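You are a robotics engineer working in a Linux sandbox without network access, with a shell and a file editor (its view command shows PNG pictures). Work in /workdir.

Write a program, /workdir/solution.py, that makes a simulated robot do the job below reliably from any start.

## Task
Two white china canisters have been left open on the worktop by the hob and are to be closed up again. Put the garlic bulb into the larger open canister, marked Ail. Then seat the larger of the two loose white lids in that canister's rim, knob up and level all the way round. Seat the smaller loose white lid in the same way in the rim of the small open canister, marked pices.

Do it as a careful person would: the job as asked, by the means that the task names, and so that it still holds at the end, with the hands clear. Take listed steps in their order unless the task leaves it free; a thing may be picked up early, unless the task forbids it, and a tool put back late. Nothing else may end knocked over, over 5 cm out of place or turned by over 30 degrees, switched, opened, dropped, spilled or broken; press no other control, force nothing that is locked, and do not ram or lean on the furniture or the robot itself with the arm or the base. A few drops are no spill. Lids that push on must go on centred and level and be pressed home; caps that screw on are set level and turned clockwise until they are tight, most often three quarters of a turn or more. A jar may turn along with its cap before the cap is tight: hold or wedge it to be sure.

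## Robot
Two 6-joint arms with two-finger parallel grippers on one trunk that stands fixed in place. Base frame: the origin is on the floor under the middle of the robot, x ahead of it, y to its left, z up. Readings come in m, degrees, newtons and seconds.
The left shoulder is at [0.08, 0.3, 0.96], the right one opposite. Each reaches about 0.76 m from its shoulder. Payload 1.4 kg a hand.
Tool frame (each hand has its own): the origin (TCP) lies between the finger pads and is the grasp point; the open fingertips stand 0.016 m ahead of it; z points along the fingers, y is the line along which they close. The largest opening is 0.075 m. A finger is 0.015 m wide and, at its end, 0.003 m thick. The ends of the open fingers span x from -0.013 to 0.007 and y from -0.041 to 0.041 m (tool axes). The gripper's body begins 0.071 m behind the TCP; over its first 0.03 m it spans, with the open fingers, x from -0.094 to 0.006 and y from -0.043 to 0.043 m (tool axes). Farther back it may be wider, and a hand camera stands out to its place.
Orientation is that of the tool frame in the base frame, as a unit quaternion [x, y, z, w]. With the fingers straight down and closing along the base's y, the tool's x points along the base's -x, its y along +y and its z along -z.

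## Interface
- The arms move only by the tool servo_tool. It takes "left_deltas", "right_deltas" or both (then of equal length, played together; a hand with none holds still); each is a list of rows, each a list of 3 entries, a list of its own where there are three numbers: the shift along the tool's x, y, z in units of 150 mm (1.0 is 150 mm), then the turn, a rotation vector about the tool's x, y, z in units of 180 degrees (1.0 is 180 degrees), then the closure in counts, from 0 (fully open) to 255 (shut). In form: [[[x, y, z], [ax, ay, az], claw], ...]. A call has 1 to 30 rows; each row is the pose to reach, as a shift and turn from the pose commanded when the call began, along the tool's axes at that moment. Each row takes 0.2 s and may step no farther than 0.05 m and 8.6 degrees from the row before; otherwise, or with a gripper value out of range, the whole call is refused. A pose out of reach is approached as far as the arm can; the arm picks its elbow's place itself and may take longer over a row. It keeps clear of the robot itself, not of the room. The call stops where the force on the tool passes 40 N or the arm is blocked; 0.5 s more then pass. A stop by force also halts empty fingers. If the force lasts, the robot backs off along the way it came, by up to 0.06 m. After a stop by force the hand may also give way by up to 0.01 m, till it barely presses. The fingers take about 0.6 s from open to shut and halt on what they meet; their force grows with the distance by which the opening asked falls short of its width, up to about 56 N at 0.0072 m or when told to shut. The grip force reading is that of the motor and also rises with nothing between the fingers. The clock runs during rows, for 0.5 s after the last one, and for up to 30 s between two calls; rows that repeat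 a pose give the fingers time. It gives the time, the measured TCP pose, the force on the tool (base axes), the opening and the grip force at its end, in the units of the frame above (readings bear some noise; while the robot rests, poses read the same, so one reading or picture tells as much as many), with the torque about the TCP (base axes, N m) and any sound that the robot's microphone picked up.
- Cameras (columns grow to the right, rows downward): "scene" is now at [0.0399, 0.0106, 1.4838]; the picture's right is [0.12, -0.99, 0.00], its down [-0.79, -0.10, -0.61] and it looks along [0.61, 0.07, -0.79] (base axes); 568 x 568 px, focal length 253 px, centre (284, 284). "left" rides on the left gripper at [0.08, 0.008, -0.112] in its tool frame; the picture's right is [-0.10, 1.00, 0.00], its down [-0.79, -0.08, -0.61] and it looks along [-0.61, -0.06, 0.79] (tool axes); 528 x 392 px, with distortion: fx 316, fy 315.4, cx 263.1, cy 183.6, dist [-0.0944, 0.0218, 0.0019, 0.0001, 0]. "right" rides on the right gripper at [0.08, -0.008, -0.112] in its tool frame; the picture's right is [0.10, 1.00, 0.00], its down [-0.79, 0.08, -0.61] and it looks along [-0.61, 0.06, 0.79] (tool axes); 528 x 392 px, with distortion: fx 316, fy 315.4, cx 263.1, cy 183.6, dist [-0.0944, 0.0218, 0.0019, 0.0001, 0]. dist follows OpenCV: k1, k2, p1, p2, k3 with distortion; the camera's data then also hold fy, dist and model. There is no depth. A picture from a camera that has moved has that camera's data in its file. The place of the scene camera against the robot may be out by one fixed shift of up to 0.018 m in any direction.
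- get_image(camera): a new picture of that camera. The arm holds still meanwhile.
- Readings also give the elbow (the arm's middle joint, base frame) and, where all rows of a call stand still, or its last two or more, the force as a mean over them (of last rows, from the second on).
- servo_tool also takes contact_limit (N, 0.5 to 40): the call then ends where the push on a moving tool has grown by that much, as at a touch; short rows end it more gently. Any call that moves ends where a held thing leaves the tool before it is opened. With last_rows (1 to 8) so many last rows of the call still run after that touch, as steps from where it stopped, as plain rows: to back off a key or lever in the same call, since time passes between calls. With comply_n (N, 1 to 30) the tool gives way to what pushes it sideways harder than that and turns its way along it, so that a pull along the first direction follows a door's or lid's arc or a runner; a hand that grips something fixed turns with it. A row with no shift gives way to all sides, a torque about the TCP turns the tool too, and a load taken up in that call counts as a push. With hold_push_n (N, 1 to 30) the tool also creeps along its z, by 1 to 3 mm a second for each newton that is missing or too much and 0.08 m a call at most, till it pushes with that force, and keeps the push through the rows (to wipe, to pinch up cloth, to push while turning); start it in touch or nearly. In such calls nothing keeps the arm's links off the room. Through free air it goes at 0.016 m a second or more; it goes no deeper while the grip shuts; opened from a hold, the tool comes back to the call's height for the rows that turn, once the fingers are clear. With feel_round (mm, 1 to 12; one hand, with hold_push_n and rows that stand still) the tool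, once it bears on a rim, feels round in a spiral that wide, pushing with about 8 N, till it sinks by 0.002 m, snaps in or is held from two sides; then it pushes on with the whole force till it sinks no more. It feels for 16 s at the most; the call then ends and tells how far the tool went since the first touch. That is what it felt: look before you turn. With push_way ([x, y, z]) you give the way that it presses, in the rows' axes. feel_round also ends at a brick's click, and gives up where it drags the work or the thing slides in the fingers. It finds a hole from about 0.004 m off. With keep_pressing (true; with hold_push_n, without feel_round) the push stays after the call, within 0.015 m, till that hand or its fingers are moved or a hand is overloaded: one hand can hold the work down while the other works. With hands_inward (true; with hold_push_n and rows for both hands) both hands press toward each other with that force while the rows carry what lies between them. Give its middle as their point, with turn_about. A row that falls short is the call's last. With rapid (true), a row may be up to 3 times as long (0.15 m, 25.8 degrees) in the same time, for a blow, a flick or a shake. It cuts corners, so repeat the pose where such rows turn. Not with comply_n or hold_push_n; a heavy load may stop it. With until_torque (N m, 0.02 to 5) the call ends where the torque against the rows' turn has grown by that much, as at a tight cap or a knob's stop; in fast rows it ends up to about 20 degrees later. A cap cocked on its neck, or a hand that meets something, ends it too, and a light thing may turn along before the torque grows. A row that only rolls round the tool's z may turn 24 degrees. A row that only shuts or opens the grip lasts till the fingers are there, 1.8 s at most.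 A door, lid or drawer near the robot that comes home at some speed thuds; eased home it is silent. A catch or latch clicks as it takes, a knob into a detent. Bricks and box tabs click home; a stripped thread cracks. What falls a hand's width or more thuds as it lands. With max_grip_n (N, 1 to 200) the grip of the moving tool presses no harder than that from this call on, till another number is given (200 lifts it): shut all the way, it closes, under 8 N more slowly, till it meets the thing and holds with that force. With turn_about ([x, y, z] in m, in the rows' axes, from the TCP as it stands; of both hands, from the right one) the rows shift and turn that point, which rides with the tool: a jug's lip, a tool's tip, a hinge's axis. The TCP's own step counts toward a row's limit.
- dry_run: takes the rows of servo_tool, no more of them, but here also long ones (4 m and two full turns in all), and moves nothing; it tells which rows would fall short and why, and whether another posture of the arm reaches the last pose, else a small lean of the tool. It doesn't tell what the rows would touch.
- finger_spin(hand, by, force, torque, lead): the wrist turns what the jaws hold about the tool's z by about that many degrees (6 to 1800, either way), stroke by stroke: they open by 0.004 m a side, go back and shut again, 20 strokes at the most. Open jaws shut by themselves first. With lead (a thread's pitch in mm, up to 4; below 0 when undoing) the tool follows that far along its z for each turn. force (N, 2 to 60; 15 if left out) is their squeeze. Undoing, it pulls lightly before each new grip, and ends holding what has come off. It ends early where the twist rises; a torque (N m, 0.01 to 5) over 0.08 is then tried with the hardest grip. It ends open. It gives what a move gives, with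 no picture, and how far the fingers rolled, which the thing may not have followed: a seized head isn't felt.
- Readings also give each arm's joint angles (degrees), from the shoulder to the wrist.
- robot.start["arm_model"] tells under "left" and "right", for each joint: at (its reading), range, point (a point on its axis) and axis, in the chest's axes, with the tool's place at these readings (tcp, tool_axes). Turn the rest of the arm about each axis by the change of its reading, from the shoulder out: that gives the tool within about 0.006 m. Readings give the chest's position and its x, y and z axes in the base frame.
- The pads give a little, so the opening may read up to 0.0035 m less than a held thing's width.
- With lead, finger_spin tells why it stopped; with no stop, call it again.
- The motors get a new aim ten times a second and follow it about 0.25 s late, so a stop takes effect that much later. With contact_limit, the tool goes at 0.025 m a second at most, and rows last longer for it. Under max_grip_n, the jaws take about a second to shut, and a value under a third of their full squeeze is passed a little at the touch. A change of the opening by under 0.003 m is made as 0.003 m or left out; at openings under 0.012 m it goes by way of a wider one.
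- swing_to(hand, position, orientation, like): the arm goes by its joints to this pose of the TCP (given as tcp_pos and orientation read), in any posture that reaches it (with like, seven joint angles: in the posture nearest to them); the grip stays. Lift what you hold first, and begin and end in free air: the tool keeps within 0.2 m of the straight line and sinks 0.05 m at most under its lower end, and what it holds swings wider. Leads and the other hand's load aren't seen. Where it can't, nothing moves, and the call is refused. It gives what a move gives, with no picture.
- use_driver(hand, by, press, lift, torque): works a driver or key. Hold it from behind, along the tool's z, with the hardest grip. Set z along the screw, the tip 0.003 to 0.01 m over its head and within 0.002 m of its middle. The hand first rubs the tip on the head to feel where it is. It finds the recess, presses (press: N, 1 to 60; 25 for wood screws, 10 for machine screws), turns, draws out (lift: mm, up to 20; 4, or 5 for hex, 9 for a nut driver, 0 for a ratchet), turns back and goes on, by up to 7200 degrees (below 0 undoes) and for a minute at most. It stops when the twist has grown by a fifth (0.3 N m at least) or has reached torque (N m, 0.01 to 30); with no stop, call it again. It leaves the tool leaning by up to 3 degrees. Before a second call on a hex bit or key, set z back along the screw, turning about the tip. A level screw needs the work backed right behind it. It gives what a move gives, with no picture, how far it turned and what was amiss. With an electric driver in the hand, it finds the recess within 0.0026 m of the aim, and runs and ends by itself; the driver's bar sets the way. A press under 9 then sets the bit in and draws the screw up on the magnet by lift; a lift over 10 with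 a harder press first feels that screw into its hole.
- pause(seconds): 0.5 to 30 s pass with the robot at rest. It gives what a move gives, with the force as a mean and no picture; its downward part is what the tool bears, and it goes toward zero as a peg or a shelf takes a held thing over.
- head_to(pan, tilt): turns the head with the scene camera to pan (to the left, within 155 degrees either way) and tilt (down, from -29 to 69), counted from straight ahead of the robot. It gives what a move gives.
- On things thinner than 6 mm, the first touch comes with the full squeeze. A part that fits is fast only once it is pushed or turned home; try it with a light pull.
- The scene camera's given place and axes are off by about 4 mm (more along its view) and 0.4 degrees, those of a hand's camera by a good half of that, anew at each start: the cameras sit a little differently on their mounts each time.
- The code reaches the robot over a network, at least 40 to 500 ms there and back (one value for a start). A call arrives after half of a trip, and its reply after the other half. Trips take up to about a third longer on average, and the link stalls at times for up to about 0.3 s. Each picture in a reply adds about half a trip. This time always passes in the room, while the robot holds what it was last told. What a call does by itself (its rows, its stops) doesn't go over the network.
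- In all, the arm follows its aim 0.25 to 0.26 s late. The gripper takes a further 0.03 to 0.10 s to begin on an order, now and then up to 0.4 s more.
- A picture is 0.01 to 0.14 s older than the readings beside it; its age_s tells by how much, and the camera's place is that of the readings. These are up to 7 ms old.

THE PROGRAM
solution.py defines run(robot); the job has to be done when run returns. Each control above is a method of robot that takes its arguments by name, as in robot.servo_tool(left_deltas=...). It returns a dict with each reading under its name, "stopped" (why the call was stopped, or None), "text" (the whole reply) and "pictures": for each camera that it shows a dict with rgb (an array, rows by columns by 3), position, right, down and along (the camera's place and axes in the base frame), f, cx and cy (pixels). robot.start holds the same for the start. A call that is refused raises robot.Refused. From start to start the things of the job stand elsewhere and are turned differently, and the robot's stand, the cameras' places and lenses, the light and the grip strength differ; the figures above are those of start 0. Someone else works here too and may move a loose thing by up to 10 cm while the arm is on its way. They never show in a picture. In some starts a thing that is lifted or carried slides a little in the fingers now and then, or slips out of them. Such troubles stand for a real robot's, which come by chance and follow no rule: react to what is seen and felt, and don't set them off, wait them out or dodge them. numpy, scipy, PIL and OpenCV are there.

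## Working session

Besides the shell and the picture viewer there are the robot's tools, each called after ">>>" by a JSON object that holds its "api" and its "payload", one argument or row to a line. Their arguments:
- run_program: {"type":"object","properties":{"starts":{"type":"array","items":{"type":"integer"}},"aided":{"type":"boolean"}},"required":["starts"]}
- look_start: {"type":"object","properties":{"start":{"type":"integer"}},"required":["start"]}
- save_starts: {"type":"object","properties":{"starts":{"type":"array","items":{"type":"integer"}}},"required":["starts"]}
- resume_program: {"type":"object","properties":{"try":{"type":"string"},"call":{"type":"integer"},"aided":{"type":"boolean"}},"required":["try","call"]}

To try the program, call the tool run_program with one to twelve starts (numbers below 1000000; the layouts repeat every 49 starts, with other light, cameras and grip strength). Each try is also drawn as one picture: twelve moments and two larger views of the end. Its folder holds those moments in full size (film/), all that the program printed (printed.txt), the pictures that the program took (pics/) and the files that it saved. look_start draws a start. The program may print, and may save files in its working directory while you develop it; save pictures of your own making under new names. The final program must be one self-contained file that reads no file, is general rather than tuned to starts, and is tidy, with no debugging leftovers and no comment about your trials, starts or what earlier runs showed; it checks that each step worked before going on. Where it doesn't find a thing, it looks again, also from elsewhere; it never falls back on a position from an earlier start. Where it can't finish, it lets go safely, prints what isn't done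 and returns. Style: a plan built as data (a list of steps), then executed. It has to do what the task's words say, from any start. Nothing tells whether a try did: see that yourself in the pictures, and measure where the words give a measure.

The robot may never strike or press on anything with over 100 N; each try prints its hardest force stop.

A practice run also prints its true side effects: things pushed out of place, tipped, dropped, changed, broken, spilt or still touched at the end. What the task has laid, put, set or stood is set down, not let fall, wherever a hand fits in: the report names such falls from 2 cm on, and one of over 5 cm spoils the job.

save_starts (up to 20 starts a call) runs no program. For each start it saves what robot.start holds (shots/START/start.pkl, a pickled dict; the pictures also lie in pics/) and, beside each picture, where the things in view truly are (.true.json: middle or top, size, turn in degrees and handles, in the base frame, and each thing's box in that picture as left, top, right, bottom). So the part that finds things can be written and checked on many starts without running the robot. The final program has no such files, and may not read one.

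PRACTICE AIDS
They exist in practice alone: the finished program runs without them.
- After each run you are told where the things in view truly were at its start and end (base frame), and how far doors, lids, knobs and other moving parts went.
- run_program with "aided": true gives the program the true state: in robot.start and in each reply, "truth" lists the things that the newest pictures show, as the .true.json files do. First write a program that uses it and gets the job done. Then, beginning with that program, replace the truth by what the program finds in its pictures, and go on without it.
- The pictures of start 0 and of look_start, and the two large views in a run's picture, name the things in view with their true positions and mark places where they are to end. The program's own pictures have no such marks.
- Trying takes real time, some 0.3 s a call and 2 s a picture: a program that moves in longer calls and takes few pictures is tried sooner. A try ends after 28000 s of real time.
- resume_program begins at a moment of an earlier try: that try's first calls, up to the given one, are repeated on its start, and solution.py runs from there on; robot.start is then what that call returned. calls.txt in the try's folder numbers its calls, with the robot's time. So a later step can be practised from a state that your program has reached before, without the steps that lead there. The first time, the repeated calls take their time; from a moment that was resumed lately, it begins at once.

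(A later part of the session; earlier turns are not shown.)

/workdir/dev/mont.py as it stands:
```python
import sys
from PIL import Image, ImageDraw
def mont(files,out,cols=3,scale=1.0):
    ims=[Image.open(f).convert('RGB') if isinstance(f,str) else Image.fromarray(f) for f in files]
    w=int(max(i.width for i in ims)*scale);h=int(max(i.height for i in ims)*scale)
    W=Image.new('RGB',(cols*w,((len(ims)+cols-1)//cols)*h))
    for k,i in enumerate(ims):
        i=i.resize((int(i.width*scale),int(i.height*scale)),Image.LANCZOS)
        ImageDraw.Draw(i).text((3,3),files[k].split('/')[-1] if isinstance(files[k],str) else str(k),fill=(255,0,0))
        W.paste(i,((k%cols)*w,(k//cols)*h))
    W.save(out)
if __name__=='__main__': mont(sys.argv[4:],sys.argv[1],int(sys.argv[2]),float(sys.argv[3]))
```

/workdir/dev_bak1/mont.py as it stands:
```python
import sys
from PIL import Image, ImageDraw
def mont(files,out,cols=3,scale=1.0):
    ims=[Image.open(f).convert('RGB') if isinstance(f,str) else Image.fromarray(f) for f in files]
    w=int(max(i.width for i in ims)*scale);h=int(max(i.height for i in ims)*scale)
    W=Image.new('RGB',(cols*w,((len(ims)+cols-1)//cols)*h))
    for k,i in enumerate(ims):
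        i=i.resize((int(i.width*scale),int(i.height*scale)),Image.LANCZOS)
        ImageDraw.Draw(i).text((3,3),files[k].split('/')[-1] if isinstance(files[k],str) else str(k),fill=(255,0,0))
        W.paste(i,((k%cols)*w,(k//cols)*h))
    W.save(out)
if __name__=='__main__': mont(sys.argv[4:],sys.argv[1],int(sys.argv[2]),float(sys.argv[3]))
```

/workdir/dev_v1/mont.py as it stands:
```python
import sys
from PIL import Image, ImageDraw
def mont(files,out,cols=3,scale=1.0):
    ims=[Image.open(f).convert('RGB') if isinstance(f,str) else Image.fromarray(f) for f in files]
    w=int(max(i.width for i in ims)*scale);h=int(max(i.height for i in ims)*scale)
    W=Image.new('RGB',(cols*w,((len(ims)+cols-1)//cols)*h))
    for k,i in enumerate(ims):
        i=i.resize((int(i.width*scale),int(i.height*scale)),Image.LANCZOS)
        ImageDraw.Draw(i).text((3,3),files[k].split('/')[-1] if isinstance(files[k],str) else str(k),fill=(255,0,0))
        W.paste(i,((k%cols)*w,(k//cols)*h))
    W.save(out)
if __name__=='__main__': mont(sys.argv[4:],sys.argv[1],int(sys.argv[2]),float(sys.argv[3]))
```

```bash
cd /workdir; cat dev/p8_job.py | sed -n 1,330p
```

```text
# ---------------------------------------------------------------- the robot at its work

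# A grip holds the point at that height of a thing's axis at that spot of the tool's frame.
Grip = namedtuple("Grip", "height spot roll opening force widths cost")
GRIPS = {"lid": [Grip(0.029, (0, 0, 0.002), 0, 0.048, 25, (0.011, 0.028), 0)],
         "bulb": [Grip(0.019, (0, 0, 0.002), 0, 0.075, 14, (0.035, 0.068), 0),
                  Grip(0.020, (0, 0, 0.008), 0, 0.075, 14, (0.035, 0.068), 2)]}
# Rolled aside, the hand's camera clears the worktop at a flatter tilt, which reaches farther.
ROLLED_GRIPS = [Grip(0.0225, (0.0020, 0, 0.008), 25, 0.070, 14, (0.025, 0.067), 5),
                Grip(0.0228, (0.0080, 0, 0.008), 35, 0.068, 14, (0.025, 0.065), 7),
                Grip(0.0222, (0.0073, 0, 0.011), 35, 0.068, 14, (0.025, 0.065), 11),
                Grip(0.0244, (0.0105, 0, 0.008), 45, 0.066, 14, (0.025, 0.063), 13),
                Grip(0.0248, (0.0095, 0, 0.011), 45, 0.066, 14, (0.025, 0.063), 18),
                Grip(0.0242, (0.0095, 0, 0.014), 45, 0.066, 14, (0.025, 0.063), 30),
                Grip(0.0270, (0.0135, 0, 0.008), 52, 0.066, 14, (0.025, 0.063), 20),
                Grip(0.0265, (0.0135, 0, 0.011), 52, 0.066, 14, (0.025, 0.063), 25),
                Grip(0.0262, (0.0130, 0, 0.014), 52, 0.066, 14, (0.025, 0.063), 36),
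                Grip(0.0258, (0.0125, 0, 0.017), 52, 0.066, 14, (0.025, 0.063), 60)]
FAR_GRIPS = {"lid": [], "bulb": ROLLED_GRIPS + [grip._replace(roll=-grip.roll) for grip in ROLLED_GRIPS]}
Carry = namedtuple("Carry", "cost thing hand grip way spot")
STAGING_COST = 5
HEAD_TURNS = ((-25, -8), (25, -8), (0, 0))
ATTEMPTS = 9


class Job:
    def __init__(self, robot):
        self.robot = robot
        self.hands = [Hand(robot, side) for side in SIDE]
        self.things = make_things()
        self.stowed = []
        self.left_over = {}
        self.slack = 1.0
        self.head = self.view = None

    def standing(self, *but):
        away = [hand.load for hand in self.hands] + list(but)
        return [t for t in self.things.values() if t.p is not None and t not in away]

    # -- seeing

    def survey(self, view=None, least=0.5):
        """Check all things in a picture, and seek those that aren't there; gives those not found."""
        if view is None:
            view = self.head = View(self.robot.get_image(camera="scene")["pictures"]["scene"])
        held = [hand.load for hand in self.hands if hand.load is not None]
        known = held + [t for t in self.standing() if t.raised or still_there(view, t, self.standing(t) + held)]
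        wanted = [t for t in self.things.values() if t not in known + self.stowed]
        found = find_standing(view, wanted, known, least)
        for thing, under in self.left_over.items():
            if thing in found and view.lines_up(thing, under):
                found.remove(thing)
                thing.p = None
        return [t for t in wanted if t not in found]

    def other_views(self):
        """Pictures from elsewhere: with the head turned, then from each free hand held high."""
        pan, tilt = self.robot.start["head pan, tilt"]
        for more_pan, more_tilt in HEAD_TURNS:
            self.robot.head_to(pan=pan + more_pan, tilt=tilt + more_tilt)
            yield None
        for hand in self.hands:
            if hand.load is None:
                yield self.look_out(hand)

    def look_out(self, hand):
        self.travel(hand, *lookout_pose(hand.side))
        self.look(hand)
        self.park(hand)
        return self.view

    def find(self, *needed):
        """Make sure of where these things stand, looking again from elsewhere if one isn't seen."""
        missing = [t for t in self.survey() if t in needed]
        views = self.other_views()
        while missing:
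            view = next(views, False)
            if view is False:
                return missing
            missing = [t for t in self.survey(view) if t in missing]
        return []

    def find_load(self, hand, view):
        """Fit a held thing anew, as it may have slid or swung in the fingers."""
        thing, (_, R), free = hand.load, hand.pose, {hand.load: hand.load_leeway()}
        held = thing.at(hand.grip.height)
        rate_outlines(view, [thing], (), 4)
        if thing.kind == "bulb" and thing.match > 0.5:
            return
        swung = [(held + S @ (thing.p - held) + depth * view.R[:, 2], S @ thing.R)
                 for S in (turn(math.radians(angle) * R[:, 1]) for angle in range(-28, 29, 7))
                 for depth in (-0.012, -0.006, 0, 0.006, 0.012)]
        fit_outlines(view, free)
        if thing.match < 0.75:
            fit_best(view, thing_starts(view, thing, (), swung, pixel_shifts(9, 54)), free)
        if thing.match > 0.55:
            hand.take(thing)
        hand.carry_along()

    def look(self, hand, least=50):
        """Take a picture from a hand, and fit its load, its camera and the things in sight; gives those seen.

        With fewer outline points than least to go by, the background could pass for them: only the load is fitted.
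        """
        view = self.view = hand.picture()
        hand.carry_along()
        if hand.load is not None:
            self.find_load(hand, view)
            view.cover([contour(view, body, 9)[2] for body in hand.load.bodies(view.p)], 4)
        in_sight = sum(len(points) for points, _, _ in outlines(view, self.standing(), (), 4).values())
        return self.fit_view(hand, hand.doubt) if in_sight >= least else []

    def fit_view(self, hand, doubt):
        view, things = self.view, self.standing()
        before = poses_of(things)
        free = {t: standing_leeway(t) for t in things}
        camera = doubt * leeway(0.01, 0.01, 2.5, 2.5), hand.pose[0] + hand.pose[1] @ WRIST, view.p, view.R
        _, yaw_doubts = fit_best(view, camera_starts(view, things, doubt), free, (), camera)
        seen = [t for t in things if t.match > (0.42 if t.kind == "bulb" else 0.5) and t.shown > 0.04]
        for thing, pose in zip(things, before):
            if thing in seen:
                thing.yaw_doubt = max(1.0, yaw_doubts[thing])
            else:
                thing.p, thing.R = pose
        if seen:
            hand.learn(view)
            hand.carry_along()
            self.share_errors()
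        return seen

    def share_errors(self):
        """Put what the errors of the hands have in common down to the place of the head's camera."""
        shifts = [hand.shift * (1, 1, 0) for hand in self.hands if hand.sighted is not None]
        for hand in self.hands:
            hand.head_error = np.sum(shifts, 0) / (len(shifts) + 0.3)
            if hand.sighted is None:
                hand.shift = hand.head_error

    def find_on_top(self, lid):
        """Seek a lid askew on a canister in the last picture from a hand, and keep that if it fits clearly better."""
        view, others, before = self.view, self.standing(lid), (lid.p, lid.R, lid.match)
        ahead = view.R[:, 2] * (1, 1, 0) / norm(view.R[:2, 2])
        poses = [(lid.p + depth * ahead, turn(math.radians(lean) * axis) @ rot("z", lid.yaw + spin))
                 for depth in (-0.016, -0.008, 0, 0.008, 0.016) for spin in (-30, 0, 30)
                 for axis in (ahead, np.cross(UP, ahead)) for lean in (-12, 0, 12)]
        starts = thing_starts(view, lid, others, poses, pixel_shifts(45, 24))
        fit_best(view, starts, {lid: leeway(0.005, 0.004, 6, 12)}, others)
        if lid.match < max(0.5, before[2] + 0.08):
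            lid.p, lid.R, lid.match = before
        return lid.match >= 0.5

    def find_nearby(self, thing):
        """Seek a thing on the worktop to either side of its place, in the last picture from a hand."""
        view, others, across = self.view, self.standing(thing), np.cross(UP, thing.p - self.view.p)
        poses = [(thing.p + aside * across / norm(across), thing.R) for aside in np.linspace(-0.012, 0.012, 13)]
        starts = thing_starts(view, thing, others, poses, pixel_shifts(0, 0))
        fit_best(view, starts, {thing: standing_leeway(thing)}, others)

    def see(self, hand, thing):
        seen = thing in self.look(hand, least=0)
        if thing.raised and thing.match < 0.85:
            seen = self.find_on_top(thing)
        elif thing.kind == "bulb" and thing.match < 0.7:
            self.find_nearby(thing)
            seen = thing in self.fit_view(hand, 1.0)
        if not seen:
            if thing.raised:
                thing.p = None
            raise Trouble(f"the {hand.side} hand doesn't see the {thing.name} where it was")

    # -- moving

    def check_move(self, hand, stopped):
        hand.carry_along()
        if hand.load is not None and hand.opening < hand.grip.widths[0]:
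            lost = self.release(hand)
            lost.p = None
            raise Trouble(f"the {lost.name} slipped out of the {hand.side} hand")
        if stopped and "out of reach" not in stopped and "held thing" not in stopped:
            raise Trouble(f"the {hand.side} hand {stopped}")

    def travel(self, hand, p, R):
        p, hand.lag = within_reach(hand, p, R), LAG.copy()
        for _ in range(2):
            stopped = hand.follow(find_route(hand, (p, R), self.standing(), self.past_edge))
            self.check_move(hand, stopped)
            if not stopped:
                break

    def settle(self, hand, p, R, flat=0.002, high=0.004, tries=3):
        """Move straight to a pose, and again while it is missed by more than that sideways or in height."""
        p = within_reach(hand, p, R)
        for _ in range(tries):
            if not hand.is_at(p, flat, high) or angle_between(hand.pose[1], R) > 2.5:
                self.check_move(hand, hand.nudge(p, R))

    def press(self, hand, p, R):
        """Move straight toward a pose that lies a little beyond touch."""
        self.check_move(hand, hand.nudge(within_reach(hand, p, R), R, learning=0.0))

    def home_in(self, hand, thing, goal, R, flat, high):
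        """Move to the place that goal() gives, and look at the thing, till the picture agrees."""
        for _ in range(4):
            self.settle(hand, goal(), R, flat, high)
            self.see(hand, thing)
            if hand.is_at(goal(), 1.4 * flat, 1.4 * high):
                return
        if not hand.is_at(goal(), 3 * flat, 3 * high):
            raise Trouble(f"the {hand.side} hand doesn't get into place at the {thing.name}")

    def back_off(self, hand, lift=0.04, back=0.02):
        """Rise first, then draw back."""
        p, R = hand.pose
        behind = -rot("z", bearing(hand.side, p))[:, 0]
        marks = [hand.as_read(within_reach(hand, p + shift, R), R)
                 for shift in (0.6 * lift * UP, lift * UP + back * behind)]
        self.check_move(hand, hand.follow(straight(hand.read, marks[0], 0.006, 5) + straight(*marks, 0.012, 5)))

    def raise_hands(self):
        """Lift both hands above the worktop, before they come over it."""
        for hand in self.hands:
            p, _ = hand.read
            path = straight(hand.read, (np.array([p[0] - 0.03, p[1], WORKTOP + 0.09]), aim(0, 5)), 0.025, 6)
            hand.follow(path + joint_path(hand.side, path[-1], home_pose(hand.side)))

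    def park(self, hand):
        if not hand.parked:
            if hand.load is None:
                hand.closure = 0
            self.travel(hand, *home_pose(hand.side))

    def come_near(self, hand, thing, point, heading, tilt, roll=0):
        """Go to a pose short of a point, well clear of everything, and see the thing from there."""
        for other in self.hands:
            if other is not hand:
                self.park(other)
        poses, costs = [], []
        for back, lift, less in itertools.product((0.05, 0.08, 0.11, 0.14), (0.035, 0.05, 0.07, 0.09), range(0, 33, 8)):
            p, R = point - back * rot("z", heading)[:, 0] + lift * UP, aim(heading, tilt - less, roll)
            sight = (R @ hand.mount[1]).T @ (thing.at(0.6 * thing.height) - p - R @ hand.mount[0])
            poses.append((p, R))
            costs.append(strain(hand, p, R) + max(0.0, 0.04 - hand.spare(p, R)) * 60 + less / 16 + back * 12 + lift * 8
                         + max(0.0, -sight[1] / sight[2] - 0.25) * 25)
        costs += np.maximum(0, 0.04 - np.minimum(*room(poses, laden_balls(hand), self.standing()))) * 400
        costs += 2 * self.past_edge(hand, poses)
        if costs.min() == math.inf:
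            raise Trouble(f"the {hand.side} hand can't get a view of the {thing.name}")
        self.travel(hand, *poses[costs.argmin()])
        self.see(hand, thing)

    # -- planning

    def takes(self, hand, thing, grip, point=None):
        point = thing.at(grip.height) if point is None else point
        others = [t for t in self.standing(thing) if norm(t.p[:2] - point[:2]) > 0.03]
        return ways(hand, point, others, grip) + (0, 0, grip.cost)

    def puts(self, hand, thing, grip, canister):
        point = canister.at(canister.height + (grip.height if thing.kind == "lid" else 0.015))
        return ways(hand, point, self.standing(thing, canister), grip)

    def outside(self, points):
        """How far each point lies outside the area between the places of the things."""
        places = [t.p for t in self.things.values() if t.p is not None] + [hand.taken_from for hand in self.hands]
        hull = cv2.convexHull(np.array([p[:2] for p in places if p is not None], np.float32))
        return np.array([max(0.0, -cv2.pointPolygonTest(hull, point[:2].tolist(), True)) for point in points])

    def bare(self, points, radii):
        """Under which points the head sees bare worktop all round."""
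        discs = np.reshape(radii, (-1, 1, 1)) * lathe([(0.15, 0), (0.6, 0), (1.0, 0)], 12, 2.0) + WORKTOP * UP
        return sample(self.head.wood, self.head.project(points[:, None] * (1, 1, 0) + discs)).mean(1) > 0.96

    def past_edge(self, hand, poses):
        """For each pose, whether the hand would hold a load beyond the worktop."""
        if hand.load is None:
            return np.zeros(len(poses), bool)
        points = np.array([p for p, _ in poses])
        return (self.outside(points) > 0.015) & ~self.bare(points, 0.04)

    def free_spots(self, thing, clear_of=()):
        """Bare places on the worktop among the things: those that both hands reach best, and those nearest to it.

        clear_of lists places, each with the distance to keep from it.
        """
        x, y = np.meshgrid(np.arange(0.3, 0.76, 0.02), np.arange(-0.3, 0.36, 0.02))
        spots = np.c_[x.ravel(), y.ravel(), np.full(x.size, WORKTOP)]
        reach = np.array([np.linalg.norm(spots - arm_foot(side), axis=1) for side in SIDE])
        outside = self.outside(spots)
        free = outside < np.where(reach.max(0) < 0.66, 0.13, 0.06)
        free &= self.bare(spots, thing.radius + 0.01 + 0.4 * outside)
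        taken = [(t.p, 1.1 * (t.radius + thing.radius) + 0.008) for t in self.standing(thing)]
        for place, gap in taken + list(clear_of):
            free &= np.linalg.norm((spots - place)[:, :2], axis=1) > gap
        central = np.argsort(reach.max(0))
        near = np.argsort(np.linalg.norm(spots - thing.p, axis=1) + (reach.min(0) > 0.65))
        return list(spots[np.r_[central[free[central]][:30], near[free[near]][:10]]])

    def plan_carry(self, thing, canister, spots, direct=True):
        """Which hand takes the thing, and how; by way of one of the spots where that is much easier."""
        grips = GRIPS[thing.kind]
        takes = {(hand, grip): self.takes(hand, thing, grip)
                 for hand in self.hands for grip in grips + FAR_GRIPS[thing.kind]}
        takes = {key: found for key, found in takes.items() if len(found)}
        puts = {hand: self.puts(hand, thing, grips[0], canister) for hand in self.hands}
        plans = [Carry(math.inf, thing, None, None, None, None)]
        for hand, grip in takes:
            if direct and grip in grips:
                cost, way = best_pair(thing, takes[hand, grip], puts[hand], canister.yaw - thing.yaw)
                plans.append(Carry(cost, thing, hand, grip, way, None))
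        if takes and min(plan.cost for plan in plans) > STAGING_COST + 3 and not thing.raised:
            first = sorted(takes, key=lambda key: takes[key][:, 2].min())[:2]
            for spot in spots:
                there = {(hand, grip): self.takes(hand, thing, grip, spot + grip.height * UP)
                         for hand, grip in set(first) | {(hand, grips[0]) for hand in self.hands}}
                for yaw in range(0, 90, 15) if thing.square else (0,):
                    onward = min(best_pair(thing, there[hand, grips[0]], puts[hand], canister.yaw - yaw)[0]
                                 for hand in self.hands)
                    for hand, grip in first:
                        cost, way = best_pair(thing, takes[hand, grip], there[hand, grip], yaw - thing.yaw, level=True)
                        cost += onward + STAGING_COST + 2 * grip.cost * norm(spot - thing.p)
                        plans.append(Carry(cost, thing, hand, grip, way, (spot, yaw)))
        return min(plans, key=lambda plan: plan.cost)

    def plan_fetch(self, thing, canister):
        """The next carry toward getting a thing to a canister: its own, or that of a loose lid that is in the way."""
        spots = self.free_spots(thing)
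        plan = self.plan_carry(thing, canister, spots)
        options = [(plan.cost, plan)]
        for lid in self.standing(thing):
            if lid.kind == "lid" and not lid.raised and plan.cost > 30:
```

```bash
cd /workdir; cat dev/p8_job.py | sed -n 330,600p
```

```text
            if lid.kind == "lid" and not lid.raised and plan.cost > 30:
                place, lid.p = lid.p, None
                easier = self.plan_carry(thing, canister, spots + [place])
                lid.p = place
                if easier.cost < plan.cost - STAGING_COST:
                    clear_of = [(thing.p, 0.22), (place, 0.08)] + ([(easier.spot[0], 0.1)] if easier.spot else [])
                    aside = self.plan_carry(lid, canister, self.free_spots(lid, clear_of), direct=False)
                    options.append((easier.cost + aside.cost, aside))
        cost, plan = min(options, key=lambda option: option[0])
        if cost == math.inf:
            raise DeadEnd(f"no hand can bring the {thing.name} to the {canister.name}")
        return plan

    def way_to_put(self, hand, options, yaw=0.0, level=False):
        """The best of these headings and tilts for the thing as it lies in the hand."""
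        if not len(options):
            raise Trouble(f"the {hand.side} hand can't reach where the {hand.load.name} goes")
        held = [aim(heading, tilt, hand.grip.roll) @ hand.load_pose[1] for heading, tilt, _ in options]
        lean = np.array([-math.degrees(math.asin(R[:, 2] @ rot("z", way[0])[:, 0])) for R, way in zip(held, options)])
        if hand.load.kind != "lid":
            k = np.argmin(options[:, 2] + level * np.abs(lean) / 4)
            return options[k, 0], options[k, 1]
        twist = wrap(np.array([yaw_of(R) for R in held]) - yaw, 90)
        k = np.argmin(options[:, 2] + misfit(-np.abs(lean) if level else lean, twist))
        return options[k, 0] - np.clip(twist[k], -3, 3), options[k, 1] - (lean[k] if abs(lean[k]) < 2.5 else 0)

    # -- handling

    def pick(self, plan):
        hand, thing = plan.hand, plan.thing
        hand.closure = 0
        self.come_near(hand, thing, thing.at(plan.grip.height), *plan.way, plan.grip.roll)
        options = [(cost + 0.4 * np.abs(way - plan.way).sum(), grip, *way)
                   for grip in GRIPS[thing.kind] + FAR_GRIPS[thing.kind] if grip.roll == plan.grip.roll
                   for *way, cost in self.takes(hand, thing, grip)]
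        if not options:
            raise Trouble(f"the {hand.side} hand doesn't reach the {thing.name} that way")
        _, grip, heading, tilt = min(options)
        R = aim(heading, tilt, grip.roll)

        def place():
            return thing.at(grip.height) - R @ grip.spot

        self.settle(hand, short_of(place(), R), R, tries=1)
        self.see(hand, thing)
        if grip.opening < FULL_OPENING:
            hand.set_opening(grip.opening, rows=1)
        self.home_in(hand, thing, place, R, 0.002, 0.0025)
        if abs(grip.roll) > 30:
            # The lower finger has to stay under the thing's belly, so the hand follows it down as it closes.
            self.press(hand, place() - 0.008 * UP, R)
            hand.closure = closure_for(grip.opening - 0.008)
            self.press(hand, place() - 0.013 * UP, R)
        hand.set_opening(0, rows=5, max_grip_n=grip.force)
        if not grip.widths[0] < hand.opening < grip.widths[1]:
            hand.set_opening(grip.opening)
            raise Trouble(f"the {hand.side} hand didn't get hold of the {thing.name}")
        hand.grip, hand.taken_from = grip, hand.taken_from if thing.raised else thing.p
        hand.take(thing)
        self.left_over.pop(thing, None)
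        self.back_off(hand, back=0.005)
        self.look(hand)

    def release(self, hand):
        """Note that a hand no longer holds its load, and over which canister it was, if any."""
        thing, hand.load = hand.load, None
        for canister in self.standing(thing):
            over = thing.raised and norm((thing.p - canister.p)[:2]) < canister.radius + 0.02
            if over and canister.kind == "canister":
                self.left_over[thing] = canister
        return thing

    def let_go(self, hand, opening):
        self.check_move(hand, hand.follow([hand.read]))
        self.release(hand)
        hand.set_opening(min(opening, hand.opening + 0.006), rows=2)
        hand.set_opening(opening, rows=2)

    def set_down(self, hand, spot, yaw):
        thing, grip = hand.load, hand.grip
        options = self.takes(hand, thing, grip, spot + grip.height * UP)
        R = aim(*self.way_to_put(hand, options, yaw, level=True), grip.roll)
        self.travel(hand, hand.bringing(spot + 0.04 * UP, R), R)
        self.look(hand)
        self.settle(hand, hand.bringing(spot + 0.01 * UP, R), R, 0.004, 0.004)
        self.look(hand)
        self.press(hand, hand.bringing(spot - 0.003 * UP, R), R)
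        self.let_go(hand, grip.opening)
        thing.stand(*thing.p[:2], thing.yaw)
        self.back_off(hand, lift=0.05, back=0.04)
        self.park(hand)

    def put_back(self, hand):
        """Set a hand's load down where it came from, or else on the first bare spot that the hand reaches."""
        thing, grip = hand.load, hand.grip
        for spot in [hand.taken_from] * (hand.taken_from is not None) + self.free_spots(thing):
            clear = all(norm((spot - t.p)[:2]) > t.radius + thing.radius + 0.01 for t in self.standing())
            if clear and len(self.takes(hand, thing, grip, spot + grip.height * UP)):
                self.set_down(hand, spot, thing.yaw)
                return
        raise Trouble(f"there is no place to set the {thing.name} down")

    def regroup(self):
        """Bring both hands clear of the things and out of the head's sight."""
        for hand in self.hands:
            if not hand.parked:
                if hand.load is None:
                    hand.set_opening(max(hand.opening, 0.05))
                self.back_off(hand)
                self.park(hand)

    def locate(self, thing, canister):
        """Find a thing and its canister; a thing that is nowhere else lies in or on the one it was left over."""
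        missing = self.find(thing, canister)
        if missing == [thing] and thing in self.left_over:
            under = self.left_over.pop(thing)
            if thing.kind == "lid":
                thing.p, thing.R = under.at(under.height - PLUG_DEPTH), under.R
                return
            if under is canister:
                self.stowed.append(thing)
                return
        if missing:
            raise DeadEnd(f"the {missing[0].name} isn't to be seen")

    def fetch(self, thing, canister):
        """Get a thing into a hand that can bring it to the canister; gives that hand."""
        for hand in self.hands:
            if hand.sighted is None:
                self.look_out(hand)
        for _ in range(5):
            hand = next((hand for hand in self.hands if hand.load is not None), None)
            if hand is None:
                plan = self.plan_fetch(thing, canister)
                self.pick(plan)
                if plan.spot is None:
                    return plan.hand
                self.set_down(plan.hand, *plan.spot)
            elif (hand.load is thing and hand.grip in GRIPS[thing.kind]
                  and len(self.puts(hand, thing, hand.grip, canister))):
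                return hand
            else:
                self.put_back(hand)
            self.locate(thing, canister)
        raise Trouble(f"the {thing.name} didn't get to a hand that reaches the {canister.name}")

    def drop_in(self, thing, canister):
        """Lower a thing into a canister as far as the fingers go, let go, and see that it is nowhere outside."""
        hand = self.fetch(thing, canister)

        def over(above):
            return hand.bringing(canister.at(canister.height + above), R, hand.grip.height * UP)

        def way():
            return self.way_to_put(hand, self.puts(hand, thing, hand.grip, canister))

        self.come_near(hand, canister, canister.at(canister.height + 0.03), *way())
        R = aim(*way())
        self.travel(hand, over(0.06), R)
        self.look(hand)
        R = aim(*way())
        self.home_in(hand, canister, lambda: over(0.033), R, 0.003, 0.005)
        self.press(hand, over(0.012), R)
        if not hand.is_at(over(0.002), 0.01, 0.02):
            raise Trouble(f"the {thing.name} didn't get into the mouth of the {canister.name}")
        hand.set_opening(hand.opening + 0.007)
        # Spread fingers can wedge in the mouth. Closing them frees them, and tells whether they are empty.
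        hand.set_opening(0.02, rows=6)
        if hand.opening > hand.grip.widths[0]:
            raise Trouble(f"the {thing.name} is still between the fingers")
        self.release(hand).p = None
        self.back_off(hand, lift=0.05, back=0.01)
        self.park(hand)
        if thing not in self.survey(least=0.65):
            raise Trouble(f"the {thing.name} lies outside the {canister.name}")
        self.stowed.append(thing)

    def lay_on(self, hand, lid, canister):
        """Set a lid into a canister's rim; near edge first, where the arm's reach tilts it."""
        def edge_on(above):
            near, axes = -rot("z", heading)[:, 0], R @ hand.load_pose[1]
            edge = (near @ axes) * (1, 1, 0)
            slide = np.clip(0.008 * near @ axes[:, 2], 0, 0.0025)
            return hand.bringing(canister.at(canister.height + above) + (lid.radius - slide) * near, R,
                                 edge * lid.radius / norm(edge) + PLUG_DEPTH * UP)

        def way():
            return self.way_to_put(hand, self.puts(hand, lid, hand.grip, canister), canister.yaw)

        self.come_near(hand, canister, canister.at(canister.height + 0.045), *way())
        heading, tilt = way()
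        R = aim(heading, tilt)
        self.travel(hand, edge_on(0.04), R)
        self.look(hand)
        heading, tilt = way()
        R = aim(heading, tilt)
        self.home_in(hand, canister, lambda: edge_on(0.017), R, 0.0015, 0.004)
        self.press(hand, edge_on(-0.003), R)
        if not hand.is_at(edge_on(0), 0.002, 0.003):
            self.press(hand, edge_on(-0.003) + (edge_on(0) - hand.pose[0]).clip(-0.008, 0.008) * (0.5, 0.5, 1), R)
        self.let_go(hand, hand.grip.opening)
        lid.p, lid.R = canister.at(canister.height - PLUG_DEPTH), rot("z", lid.yaw)
        self.back_off(hand, lift=0.025, back=0.04)
        self.see(hand, lid)
        return heading, tilt

    def seat(self, lid, canister):
        """Put a lid on a canister, and see that it lies level in the rim."""
        hand = self.fetch(lid, canister)
        heading, tilt = self.lay_on(hand, lid, canister)
        self.come_near(hand, lid, lid.at(KNOB_HEIGHT) - 0.03 * rot("z", heading)[:, 0], heading, min(tilt, 55))
        off, twist = lid.p - canister.at(canister.height - PLUG_DEPTH), wrap(lid.yaw - canister.yaw, 90)
        faults = norm(off[:2]) / (0.003 + 0.05 * lid.radius), abs(off[2]) / 0.0035, lid.lean / 3.5, abs(twist) / 12
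        if max(faults) > self.slack:
            self.slack += 0.2
            raise Trouble(f"the {lid.name} isn't seated true")
        canister.close_with(lid)
        lid.p = None
        self.stowed.append(lid)
        self.park(hand)

    # -- steps

    def work_through(self, step):
        """Carry out a step, beginning again from what is seen whenever it goes wrong; tells whether it is done."""
        thing, canister = self.things[step.thing], self.things[step.canister]
        self.slack, attempts = 1.0, ATTEMPTS
        while attempts > 0:
            try:
                self.regroup()
                self.locate(thing, canister)
                if thing not in self.stowed:
                    step.action(self, thing, canister)
            except Exception as trouble:
                print(f"{step.words}: {trouble}")
                attempts -= 3 if isinstance(trouble, DeadEnd) else 1
            if thing in self.stowed:
                return True
        return False

    def finish(self):
        """Set down whatever is still held, and bring the hands clear."""
        for _ in range(3):
            try:
                self.regroup()
                for hand in self.hands:
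                    if hand.load is not None:
                        self.put_back(hand)
                return
            except Exception as trouble:
                print(f"clearing away: {trouble}")


Step = namedtuple("Step", "words thing canister action")
PLAN = [Step("put the garlic into the large canister", "garlic", "large canister", Job.drop_in),
        Step("seat the large lid on the large canister", "large lid", "large canister", Job.seat),
        Step("seat the small lid on the small canister", "small lid", "small canister", Job.seat)]


def run(robot):
    job = Job(robot)
    job.raise_hands()
    for index, step in enumerate(PLAN):
        if not job.work_through(step):
            print("Not done:", "; ".join(left.words for left in PLAN[index:]))
            break
    job.finish()
```

```bash
cd /workdir; ls runs/034_start46 runs/034_start193 | head -80; cat dev/x4.py; cat dev/p7_room.py
```

```text
runs/034_start193:
calls.txt
d005_left.jpg
d008_right.jpg
d011_left.jpg
d013_left.jpg
d016_left.jpg
d018_left.jpg
d019_left.jpg
d020_left.jpg
d023_pre.jpg
d025_post.jpg
d032_left.jpg
d034_left.jpg
d037_left.jpg
d040_pre.jpg
d042_post.jpg
dbg.txt
film
film.png
log.pkl
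pics
printed.txt
solution.py

runs/034_start46:
calls.txt
d005_left.jpg
d008_right.jpg
d011_left.jpg
d013_left.jpg
d016_left.jpg
d018_left.jpg
d019_left.jpg
d020_left.jpg
d023_pre.jpg
d025_post.jpg
d035_left.jpg
d037_left.jpg
d040_left.jpg
d041_pre.jpg
d043_post.jpg
d047_left.jpg
d051_left.jpg
d060_left.jpg
d062_left.jpg
d066_left.jpg
d069_pre.jpg
d071_post.jpg
dbg.txt
film
film.png
log.pkl
pics
printed.txt
solution.py

_so=Hand.set_opening
def so(h,op,rows=3,**k):
    if 'max_grip_n' in k:
        v=h.picture();G.draw(v,[],'pre');G.say('PRE tcp z %.1f'%(h.pose[0][2]*1000-900),G.tr('garlic'))
    r=_so(h,op,rows,**k)
    if 'max_grip_n' in k:
        v=h.picture();G.draw(v,[],'post');G.say('POST op %.1f tcp z %.1f'%(h.opening*1000,h.pose[0][2]*1000-900),G.tr('garlic'))
    return r
Hand.set_opening=so
class Done(BaseException): pass
_sd=Job.set_down
def sd(j,h,*a):
    t=h.load;_sd(j,h,*a)
    if t.kind=='bulb': raise Done()
Job.set_down=sd
_run2=run
def run(robot):
    try: _run2(robot)
    except Done: pass
# ---------------------------------------------------------------- room for a hand, and ways through it

LANE = 0.41
TILTS = (20, 28, 35, 41, 46, 50, 53, 56, 59, 62, 65, 68, 70, 72, 74, 76, 78, 80, 84, 88)
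CRUISE = [(0.46, 1.08, 50), (0.38, 1.10, 42), (0.30, 1.11, 35), (0.50, 1.12, 65), (0.40, 1.15, 60)]


def hand_balls(hand, opening):
    """Balls (x, y, z, radius in the tool's axes) that hold the fingers, the gripper and its camera."""
    half = opening / 2
    paired = [(0.0, half + 0.002, 0.014, 0.005), (-0.003, half + 0.003, 0.002, 0.008),
              (-0.008, half + 0.005, -0.014, 0.013), (-0.016, half + 0.006, -0.034, 0.021),
              (-0.005, half + 0.015, -0.048, 0.011), (-0.02, 0.03, -0.08, 0.028), (-0.07, 0.03, -0.08, 0.028)]
    balls = [(x, way * y, z, r) for x, y, z, r in paired for way in (-1, 1)]
    balls += [(-0.044, 0.0, z, 0.042) for z in (-0.125, -0.17, -0.22)]
    balls += [(0.08, 0.008 * SIDE[hand.side], -0.116, 0.016), (0.05, 0.0, -0.128, 0.014), (0.02, 0.0, -0.128, 0.014)]
    return np.array(balls)


def laden_balls(hand):
    """The balls of a hand as it is now, with those of its load."""
    balls = hand_balls(hand, max(hand.opening, FULL_OPENING * (1 - hand.closure / 255)))
    if hand.load is None:
        return balls
    thing, (p, R) = hand.load, hand.load_pose
    if thing.kind == "bulb":
        return np.vstack([balls, np.r_[p + 0.022 * R[:, 2], thing.radius]])
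    return np.vstack([balls, np.c_[p + lathe([(thing.radius - 0.006, PLUG_DEPTH)], 12) @ R.T, np.full(12, 0.007)]])


def room(poses, balls, things):
    """For each pose, the gap between the balls and the worktop, and between them and the things."""
    centres = np.array([p for p, _ in poses])[:, None] + balls[:, :3] @ np.array([R.T for _, R in poses])
    gaps = np.ones(centres.shape[:2])
    for thing in things:
        flat = np.abs((centres[..., :2] - thing.p[:2]) @ rot("z", thing.yaw)[:2, :2])
        power = 3 if thing.square else 2
        span = np.linalg.norm(flat, axis=2) + 1e-9
        stretch = span / (np.sum(flat ** power, 2) ** (1 / power) + 1e-9)
        for radius, top in thing.blocks():
            gaps = np.minimum(gaps, np.hypot(np.maximum(span - radius * stretch, 0),
                                             np.maximum(centres[..., 2] - thing.p[2] - top, 0)))
    lanes = np.maximum(LANE, np.array([abs(p[1]) for p, _ in poses]) + 0.07)[:, None]
    gaps = np.minimum(gaps, np.where(centres[..., 0] > 0.3, lanes + 0.03 - np.abs(centres[..., 1]), 1))
    return np.min(centres[..., 2] - WORKTOP - balls[:, 3], 1), np.min(gaps - balls[:, 3], 1)


def strain(hand, p, R):
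    """How hard a pose is for the arm; infinite where it is out of reach."""
    q, spare = solve_arm(hand.side, *hand.as_read(p, R))[0], hand.spare(p, R)
    if spare < 0.005 or abs(q[3]) > 86 or abs(q[4]) > 80 or abs(q[5]) > 110 or q[2] > 150:
        return math.inf
    return (max(0.0, 0.025 - spare) / 0.009) ** 2 + max(0.0, q[3] - 76) * 0.2 + (q[4] / 35) ** 2


def within_reach(hand, p, R):
    """The place, drawn back toward the arm as far as it has to be."""
    inward = -rot("z", bearing(hand.side, p))[:, 0]
    places = [p + back * inward for back in np.arange(0, 0.15, 0.001)]
    return next((q for q in places if hand.spare(q, R) > 0.0045), p)


def joint_path(side, *poses, step=0.04):
    """Poses, one a row, that turn the joints evenly from each of these to the next."""
    path = []
    for first, last in zip(poses, poses[1:]):
        a, b = solve_arm(side, *first)[0], solve_arm(side, *last)[0]
        coarse = [arm_pose(side, a + (b - a) * share) for share in np.linspace(0, 1, 5)]
        longest = max(max(norm(u[0] - v[0]) / step, angle_between(u[1], v[1]) / 7) for u, v in zip(coarse, coarse[1:]))
        count = math.ceil(4 * longest * math.pi / 2) + 1
        path += [arm_pose(side, a + (b - a) * (1 - math.cos(math.pi * k / count)) / 2) for k in range(1, count + 1)]
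    return path


def find_route(hand, goal, things, past_edge, margin=0.035):
    """Orders that bring the hand to a pose, past the things with the margin or else with the widest gap."""
    balls, start, end = laden_balls(hand), hand.read, hand.as_read(*goal)

    def gaps(orders):
        return np.minimum(*room([hand.true(*order) for order in orders], balls, things))

    ends = [arm_foot(hand.side), hand.read[0], end[0]]
    first, last = (bearing(hand.side, p) for p in ends[1:])
    cruising = [[(np.r_[ends[0][:2] + r * rot("z", swing)[:2, 0], z], aim(swing, tilt)) for r, z, tilt in CRUISE]
                for swing in (first, (first + last) / 2, last)]
    detours = [[]] + [[via] for vias in zip(*cruising) for via in vias] + [[a, b] for a, _, b in zip(*cruising)]
    wanted, best = np.minimum(margin, gaps([start, end])), None
    for vias in detours:
        path = joint_path(hand.side, start, *vias, end)
        places = np.array([p for p, _ in path])
        needed = np.minimum(margin, np.minimum(*(gap - 0.002 + 0.15 * np.linalg.norm(places - p, axis=1)
                                                 for gap, p in zip(wanted, ends[1:]))))
        lack = max(0.0, np.max(needed - gaps(path)))
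        cost = lack * 3000 + 1.5 * past_edge(hand, path).sum() + len(path)
        if best is None or cost < best[0]:
            best = cost, path
        if cost == len(path) and not vias:
            break
    return best[1]


def short_of(p, R):
    """Where the last, straight approach to a pose begins."""
    return p - 0.03 * R[:, 2] + 0.015 * UP


def ways(hand, point, things, grip):
    """The headings and tilts that bring a grip to a point, and their costs."""
    base = bearing(hand.side, point)
    found = []
    for off, tilt in itertools.product(range(-60, 61, 6), TILTS):
        R = aim(base + off, tilt, grip.roll)
        cost = strain(hand, point - R @ grip.spot, R)
        if cost < math.inf:
            found.append((base + off, tilt, cost + abs(tilt - 42) / 25 + max(0, tilt - 66) / 4, R))
    if not found:
        return np.zeros((0, 3))
    balls = hand_balls(hand, grip.opening)
    poses = [(point - R @ grip.spot, R) for *_, R in found]
    floor, gap = room(poses, balls, things)
    gap = np.minimum(gap, room([(short_of(p, R), R) for p, R in poses], balls, things)[1])
    rows = np.array([row[:3] for row in found])
    rows[:, 2] += np.maximum(0, 0.025 - gap) * 250 + np.maximum(0, 0.008 - floor) * 300
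    return rows[(gap > 0.004) & (floor > 0.001)]


def misfit(lean, twist):
    """The cost of setting a lid down with its far edge raised by lean and turned out of line by twist."""
    return (np.where(lean < 0, (lean / 2) ** 2, lean / 6 + (lean / 14) ** 2) + np.where(lean > 36, math.inf, 0)
            + (wrap(twist, 90) / 5) ** 2)


def best_pair(thing, takes, puts, spin, level=False):
    """The cheapest way to take a thing such that it can be put down turned by spin; gives cost and way."""
    if not len(takes) or not len(puts):
        return math.inf, None
    cost = takes[:, None, 2] + puts[:, 2]
    if thing.kind == "lid":
        lean = puts[:, 1] - takes[:, None, 1]
        cost = cost + misfit(-np.abs(lean) if level else lean, puts[:, 0] - takes[:, None, 0] - spin)
    return cost.min(), takes[cost.min(1).argmin(), :2]
```

```bash
cd /workdir; python3 dev/mont.py /tmp/m1.png 3 1.0 runs/034_start46/d023_pre.jpg runs/034_start46/d025_post.jpg runs/034_start46/d069_pre.jpg runs/034_start193/d023_pre.jpg runs/034_start193/d025_post.jpg runs/034_start193/d040_pre.jpg; cat dev/p6_hand.py
```

```text
# ---------------------------------------------------------------- a hand

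FULL_OPENING = 0.075
FINGER_EDGE = np.array([(-0.044, 0.0, -0.0391), (-0.0303, 0.0, -0.0191), (-0.0159, 0.0, 0.0029),
                        (-0.0039, 0.0, 0.0156), (0.0021, 0.0022, 0.0226), (0.0051, 0.0036, 0.0181),
                        (0.0051, 0.0067, -0.0021), (0.0051, 0.0134, -0.0221), (0.0051, 0.0222, -0.0421),
                        (0.0051, 0.026, -0.058), (-0.03, 0.0, -0.07)])
# Degrees by which friction leaves each joint behind its order, turning backward and forward.
LAG = np.array([[-0.12, -1.1, -0.5, -0.55, -0.2, -0.3], [0.12, 0.6, 0.6, 0.5, 0.2, 0.3]])


def straight(first, last, step, degrees):
    """Poses along the straight way from one pose to another, in steps no longer than these."""
    (p, R), shift, way = first, last[0] - first[0], turn_of(first[1].T @ last[1])
    count = max(1, math.ceil(max(norm(shift) / step, math.degrees(norm(way)) / degrees)))
    return [(p + shift * k / count, R @ turn(way * k / count)) for k in range(1, count + 1)]


def closure_for(opening):
    return max(0, round(255 * (1 - opening / FULL_OPENING)))


class Hand:
    """One arm. Poses are where the pictures show the tool to be, among the things as the head places them."""

    def __init__(self, robot, side):
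        self.robot, self.side = robot, side
        self.shift, self.twist, self.head_error, self.sighted = np.zeros(3), np.eye(3), np.zeros(3), None
        self.closure, self.load, self.load_pose, self.grip = 0, None, None, None
        self.lag, self.order_known, self.taken_from = LAG.copy(), True, None
        self.note(robot.start)
        self.order = p, R = self.read
        camera = View(robot.start["pictures"][side])
        self.mount = R.T @ (camera.p - p), R.T @ camera.R
        self.mount_error, self.mount_weight = np.zeros(3), np.eye(3) / 0.004 ** 2

    def note(self, reply):
        self.read = (np.array(reply[self.side + "_tcp_pos"], float),
                     Rotation.from_quat(reply[self.side + "_orientation"]).as_matrix())
        self.opening = reply[self.side + "_opening"]

    def true(self, p, R):
        return p + R @ WRIST + self.shift - R @ self.twist @ WRIST, R @ self.twist

    def as_read(self, p, R):
        return p + R @ WRIST - self.shift - R @ self.twist.T @ WRIST, R @ self.twist.T

    @property
    def pose(self):
        return self.true(*self.read)

    @property
    def parked(self):
        return norm(self.pose[0] - home_pose(self.side)[0]) < 0.05

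    def spare(self, p, R):
        """The reach that is left at a pose as the arm reads it; far from the last picture, also as it truly is."""
        read = self.as_read(p, R)
        near = self.sighted is not None and norm(read[0] - self.sighted[0]) < 0.07
        return min(solve_arm(self.side, *pose)[2] for pose in [read] + [(p - self.head_error, R)] * (not near))

    def is_at(self, p, flat, high):
        off = self.pose[0] - p
        return norm(off[:2]) < flat and abs(off[2]) < high

    @property
    def doubt(self):
        """How far the pose may be off, as a share of what a long move brings."""
        if self.sighted is None:
            return 1.6
        (p, R), (seen_p, seen_R) = self.read, self.sighted
        return min(1.0, 0.15 + norm(p - seen_p) / 0.4 + angle_between(R, seen_R) / 90)

    def send(self, poses, **options):
        """Order poses (as the arm reads them), one a row; gives the reason for a stop, or None."""
        orders = [order for pair in zip([self.order] + poses, poses) for order in straight(*pair, 0.048, 8.4)]
        for first in range(0, len(orders), 30):
            (p, R), part = self.order, orders[first:first + 30]
            rows = [[(R.T @ (q - p) / 0.15).tolist(), (turn_of(R.T @ S) / math.pi).tolist(), self.closure]
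                    for q, S in part]
            reply = self.robot.servo_tool(**{self.side + "_deltas": rows}, **options)
            self.note(reply)
            self.order = part[-1]
            stopped = reply["stopped"] or ("out of reach" if "out of reach" in reply["text"] else None)
            if stopped:
                self.order, self.order_known = self.read, False
                return stopped
        return None

    def paced(self, path):
        """Joint angles along a path, slowed where the elbow is nearly straight: there the tool trails the readings."""
        angles = np.array([solve_arm(self.side, *pose)[0] for pose in [self.read] + path])
        pace = np.interp(np.minimum(angles[1:, 2], angles[:-1, 2]), (35, 45, 65, 85), (0.6, 1.2, 5, 12))
        counts = (np.abs(np.diff(angles[:, 2])) / pace).astype(int) + 1
        return [q for a, b, count in zip(angles, angles[1:], counts) for q in np.linspace(a, b, count + 1)[1:]]

    def follow(self, path, learning=0.0):
        """Move through poses (as the arm reads them), with each joint ordered ahead by its lag."""
        last, way, orders = solve_arm(self.side, *self.read)[0], np.zeros(6), []
        for q in self.paced(path):
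            way, last = np.clip(way + (q - last) / (0.3 * LAG[1]), -1, 1), q
            ahead = q + self.lag.mean(0) + way * (self.lag[1] - self.lag[0]) / 2
            ahead[2] = max(ahead[2], 21.0)
            orders.append(arm_pose(self.side, ahead))
        stopped = self.send(orders + orders[-1:])
        missing = last - solve_arm(self.side, *self.read)[0]
        if not stopped and not self.order_known and len(path) > 3:
            self.order, self.order_known = arm_pose(self.side, ahead - missing), True
        elif not stopped:
            self.lag = np.clip(self.lag + learning * missing * [way < -0.9, way > 0.9], LAG - 0.6, LAG + 0.6)
        return stopped

    def nudge(self, p, R, learning=0.4):
        """Move straight to a pose, slowing down toward its end."""
        goal = self.as_read(p, R)
        path = straight(self.read, goal, 0.015, 5)
        return self.follow(path[:-1] + straight(([self.read] + path)[-2], goal, 0.004, 1.5), learning)

    def set_opening(self, opening, rows=3, **options):
        self.closure = closure_for(opening)
        return self.send([self.order] * rows, **options)

    def fingers(self):
        return [(FINGER_EDGE + (0, self.opening / 2, 0)) * (1, way, 1) for way in (-1, 1)]

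    def find_mount(self, view):
        """Learn where the camera sits on the hand from the outline of the fingers."""
        light = cv2.GaussianBlur(np.log(view.rgb.mean(2) + 25), (0, 0), 0.8)
        steps = np.arange(0.1, 8, 0.2)
        k, share = steps.astype(int), (steps % 1)[:, None]
        error, view.R = self.mount_error, self.mount[1]
        for reach in (14, 10, 6, 4, 3):
            view.p = self.mount[0] + error
            points, normals = [], []
            for way, edge in zip((-1, 1), self.fingers()):
                run = view.project(edge[k + 1]) - view.project(edge[k])
                points.append(edge[k] * (1 - share) + edge[k + 1] * share)
                normals.append(way * np.c_[run[:, 1], -run[:, 0]] / np.linalg.norm(run, axis=1)[:, None])
            points, normals = np.concatenate(points), np.concatenate(normals)
            offset, plain = seek_edges(light, view.project(points), normals, reach, np.negative, 0.05, 0.3)
            rows, weight = -view.slopes(points, normals), plain / (1 + (offset / (0.4 * reach)) ** 2) / 4
            known = rows.T @ (rows * weight[:, None])
            error = error + np.linalg.solve(known + self.mount_weight, rows.T @ (weight * offset)
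                                            - self.mount_weight @ (error - self.mount_error))
        if np.mean((plain > 0.3) & (np.abs(offset) < 1.2)) > 0.6:
            self.mount_error, self.mount_weight = error, self.mount_weight + known

    def picture(self):
        """A picture from this hand, its camera placed truly, with the gripper masked out."""
        view = View(self.robot.get_image(camera=self.side)["pictures"][self.side])
        R = view.R @ self.mount[1].T
        self.read = view.p - R @ self.mount[0], R
        if self.load is None and self.opening > 0.07:
            self.find_mount(view)
        view.p, view.R = self.mount[0] + self.mount_error, self.mount[1]
        view.cover([view.project(edge) for edge in self.fingers()], 5)
        view.open[int(view.project(np.array([0.008, 0.0, -0.056]))[1]) - 5:] = 0
        p, R = self.pose
        view.p, view.R = p + R @ view.p, R @ view.R
        return view

    def learn(self, view):
        """Take over a camera pose that was fitted to a picture."""
        R = view.R @ self.mount[1].T
        p = view.p - R @ (self.mount[0] + self.mount_error)
        self.twist = self.read[1].T @ R
        self.shift = p + R @ WRIST - self.read[0] - self.read[1] @ WRIST
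        self.sighted = self.read

    def carry_along(self):
        if self.load is not None:
            p, R = self.pose
            self.load.p, self.load.R = p + R @ self.load_pose[0], R @ self.load_pose[1]

    def take(self, thing):
        """Note how a thing lies in the fingers, which hold it midway between them."""
        p, R = self.pose
        aside = (thing.at(self.grip.height) - p) @ R[:, 1]
        self.load, self.load_pose = thing, (R.T @ (thing.p - p) - (0, aside, 0), R.T @ thing.R)

    def load_leeway(self):
        """How the load may have slid and swung in the fingers."""
        (_, R), thing = self.pose, self.load
        slides = [np.r_[size * axis, 0, 0, 0] for size, axis in zip((0.003, 0.0005, 0.003), R.T)]
        axes, arm = (R[:, 1], thing.R[:, 2], np.cross(R[:, 1], thing.R[:, 2])), thing.p - thing.at(self.grip.height)
        swings = [math.radians(size) * np.r_[np.cross(axis, arm), axis] for size, axis in zip((7, 5, 2), axes)]
        return np.array(slides + swings).T

    def bringing(self, place, R, spot=(0.0, 0.0, 0.0)):
        """Where the TCP has to be, at axes R, for a spot of the held thing to lie at a place."""
        return place - R @ (self.load_pose[0] + self.load_pose[1] @ spot)
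```

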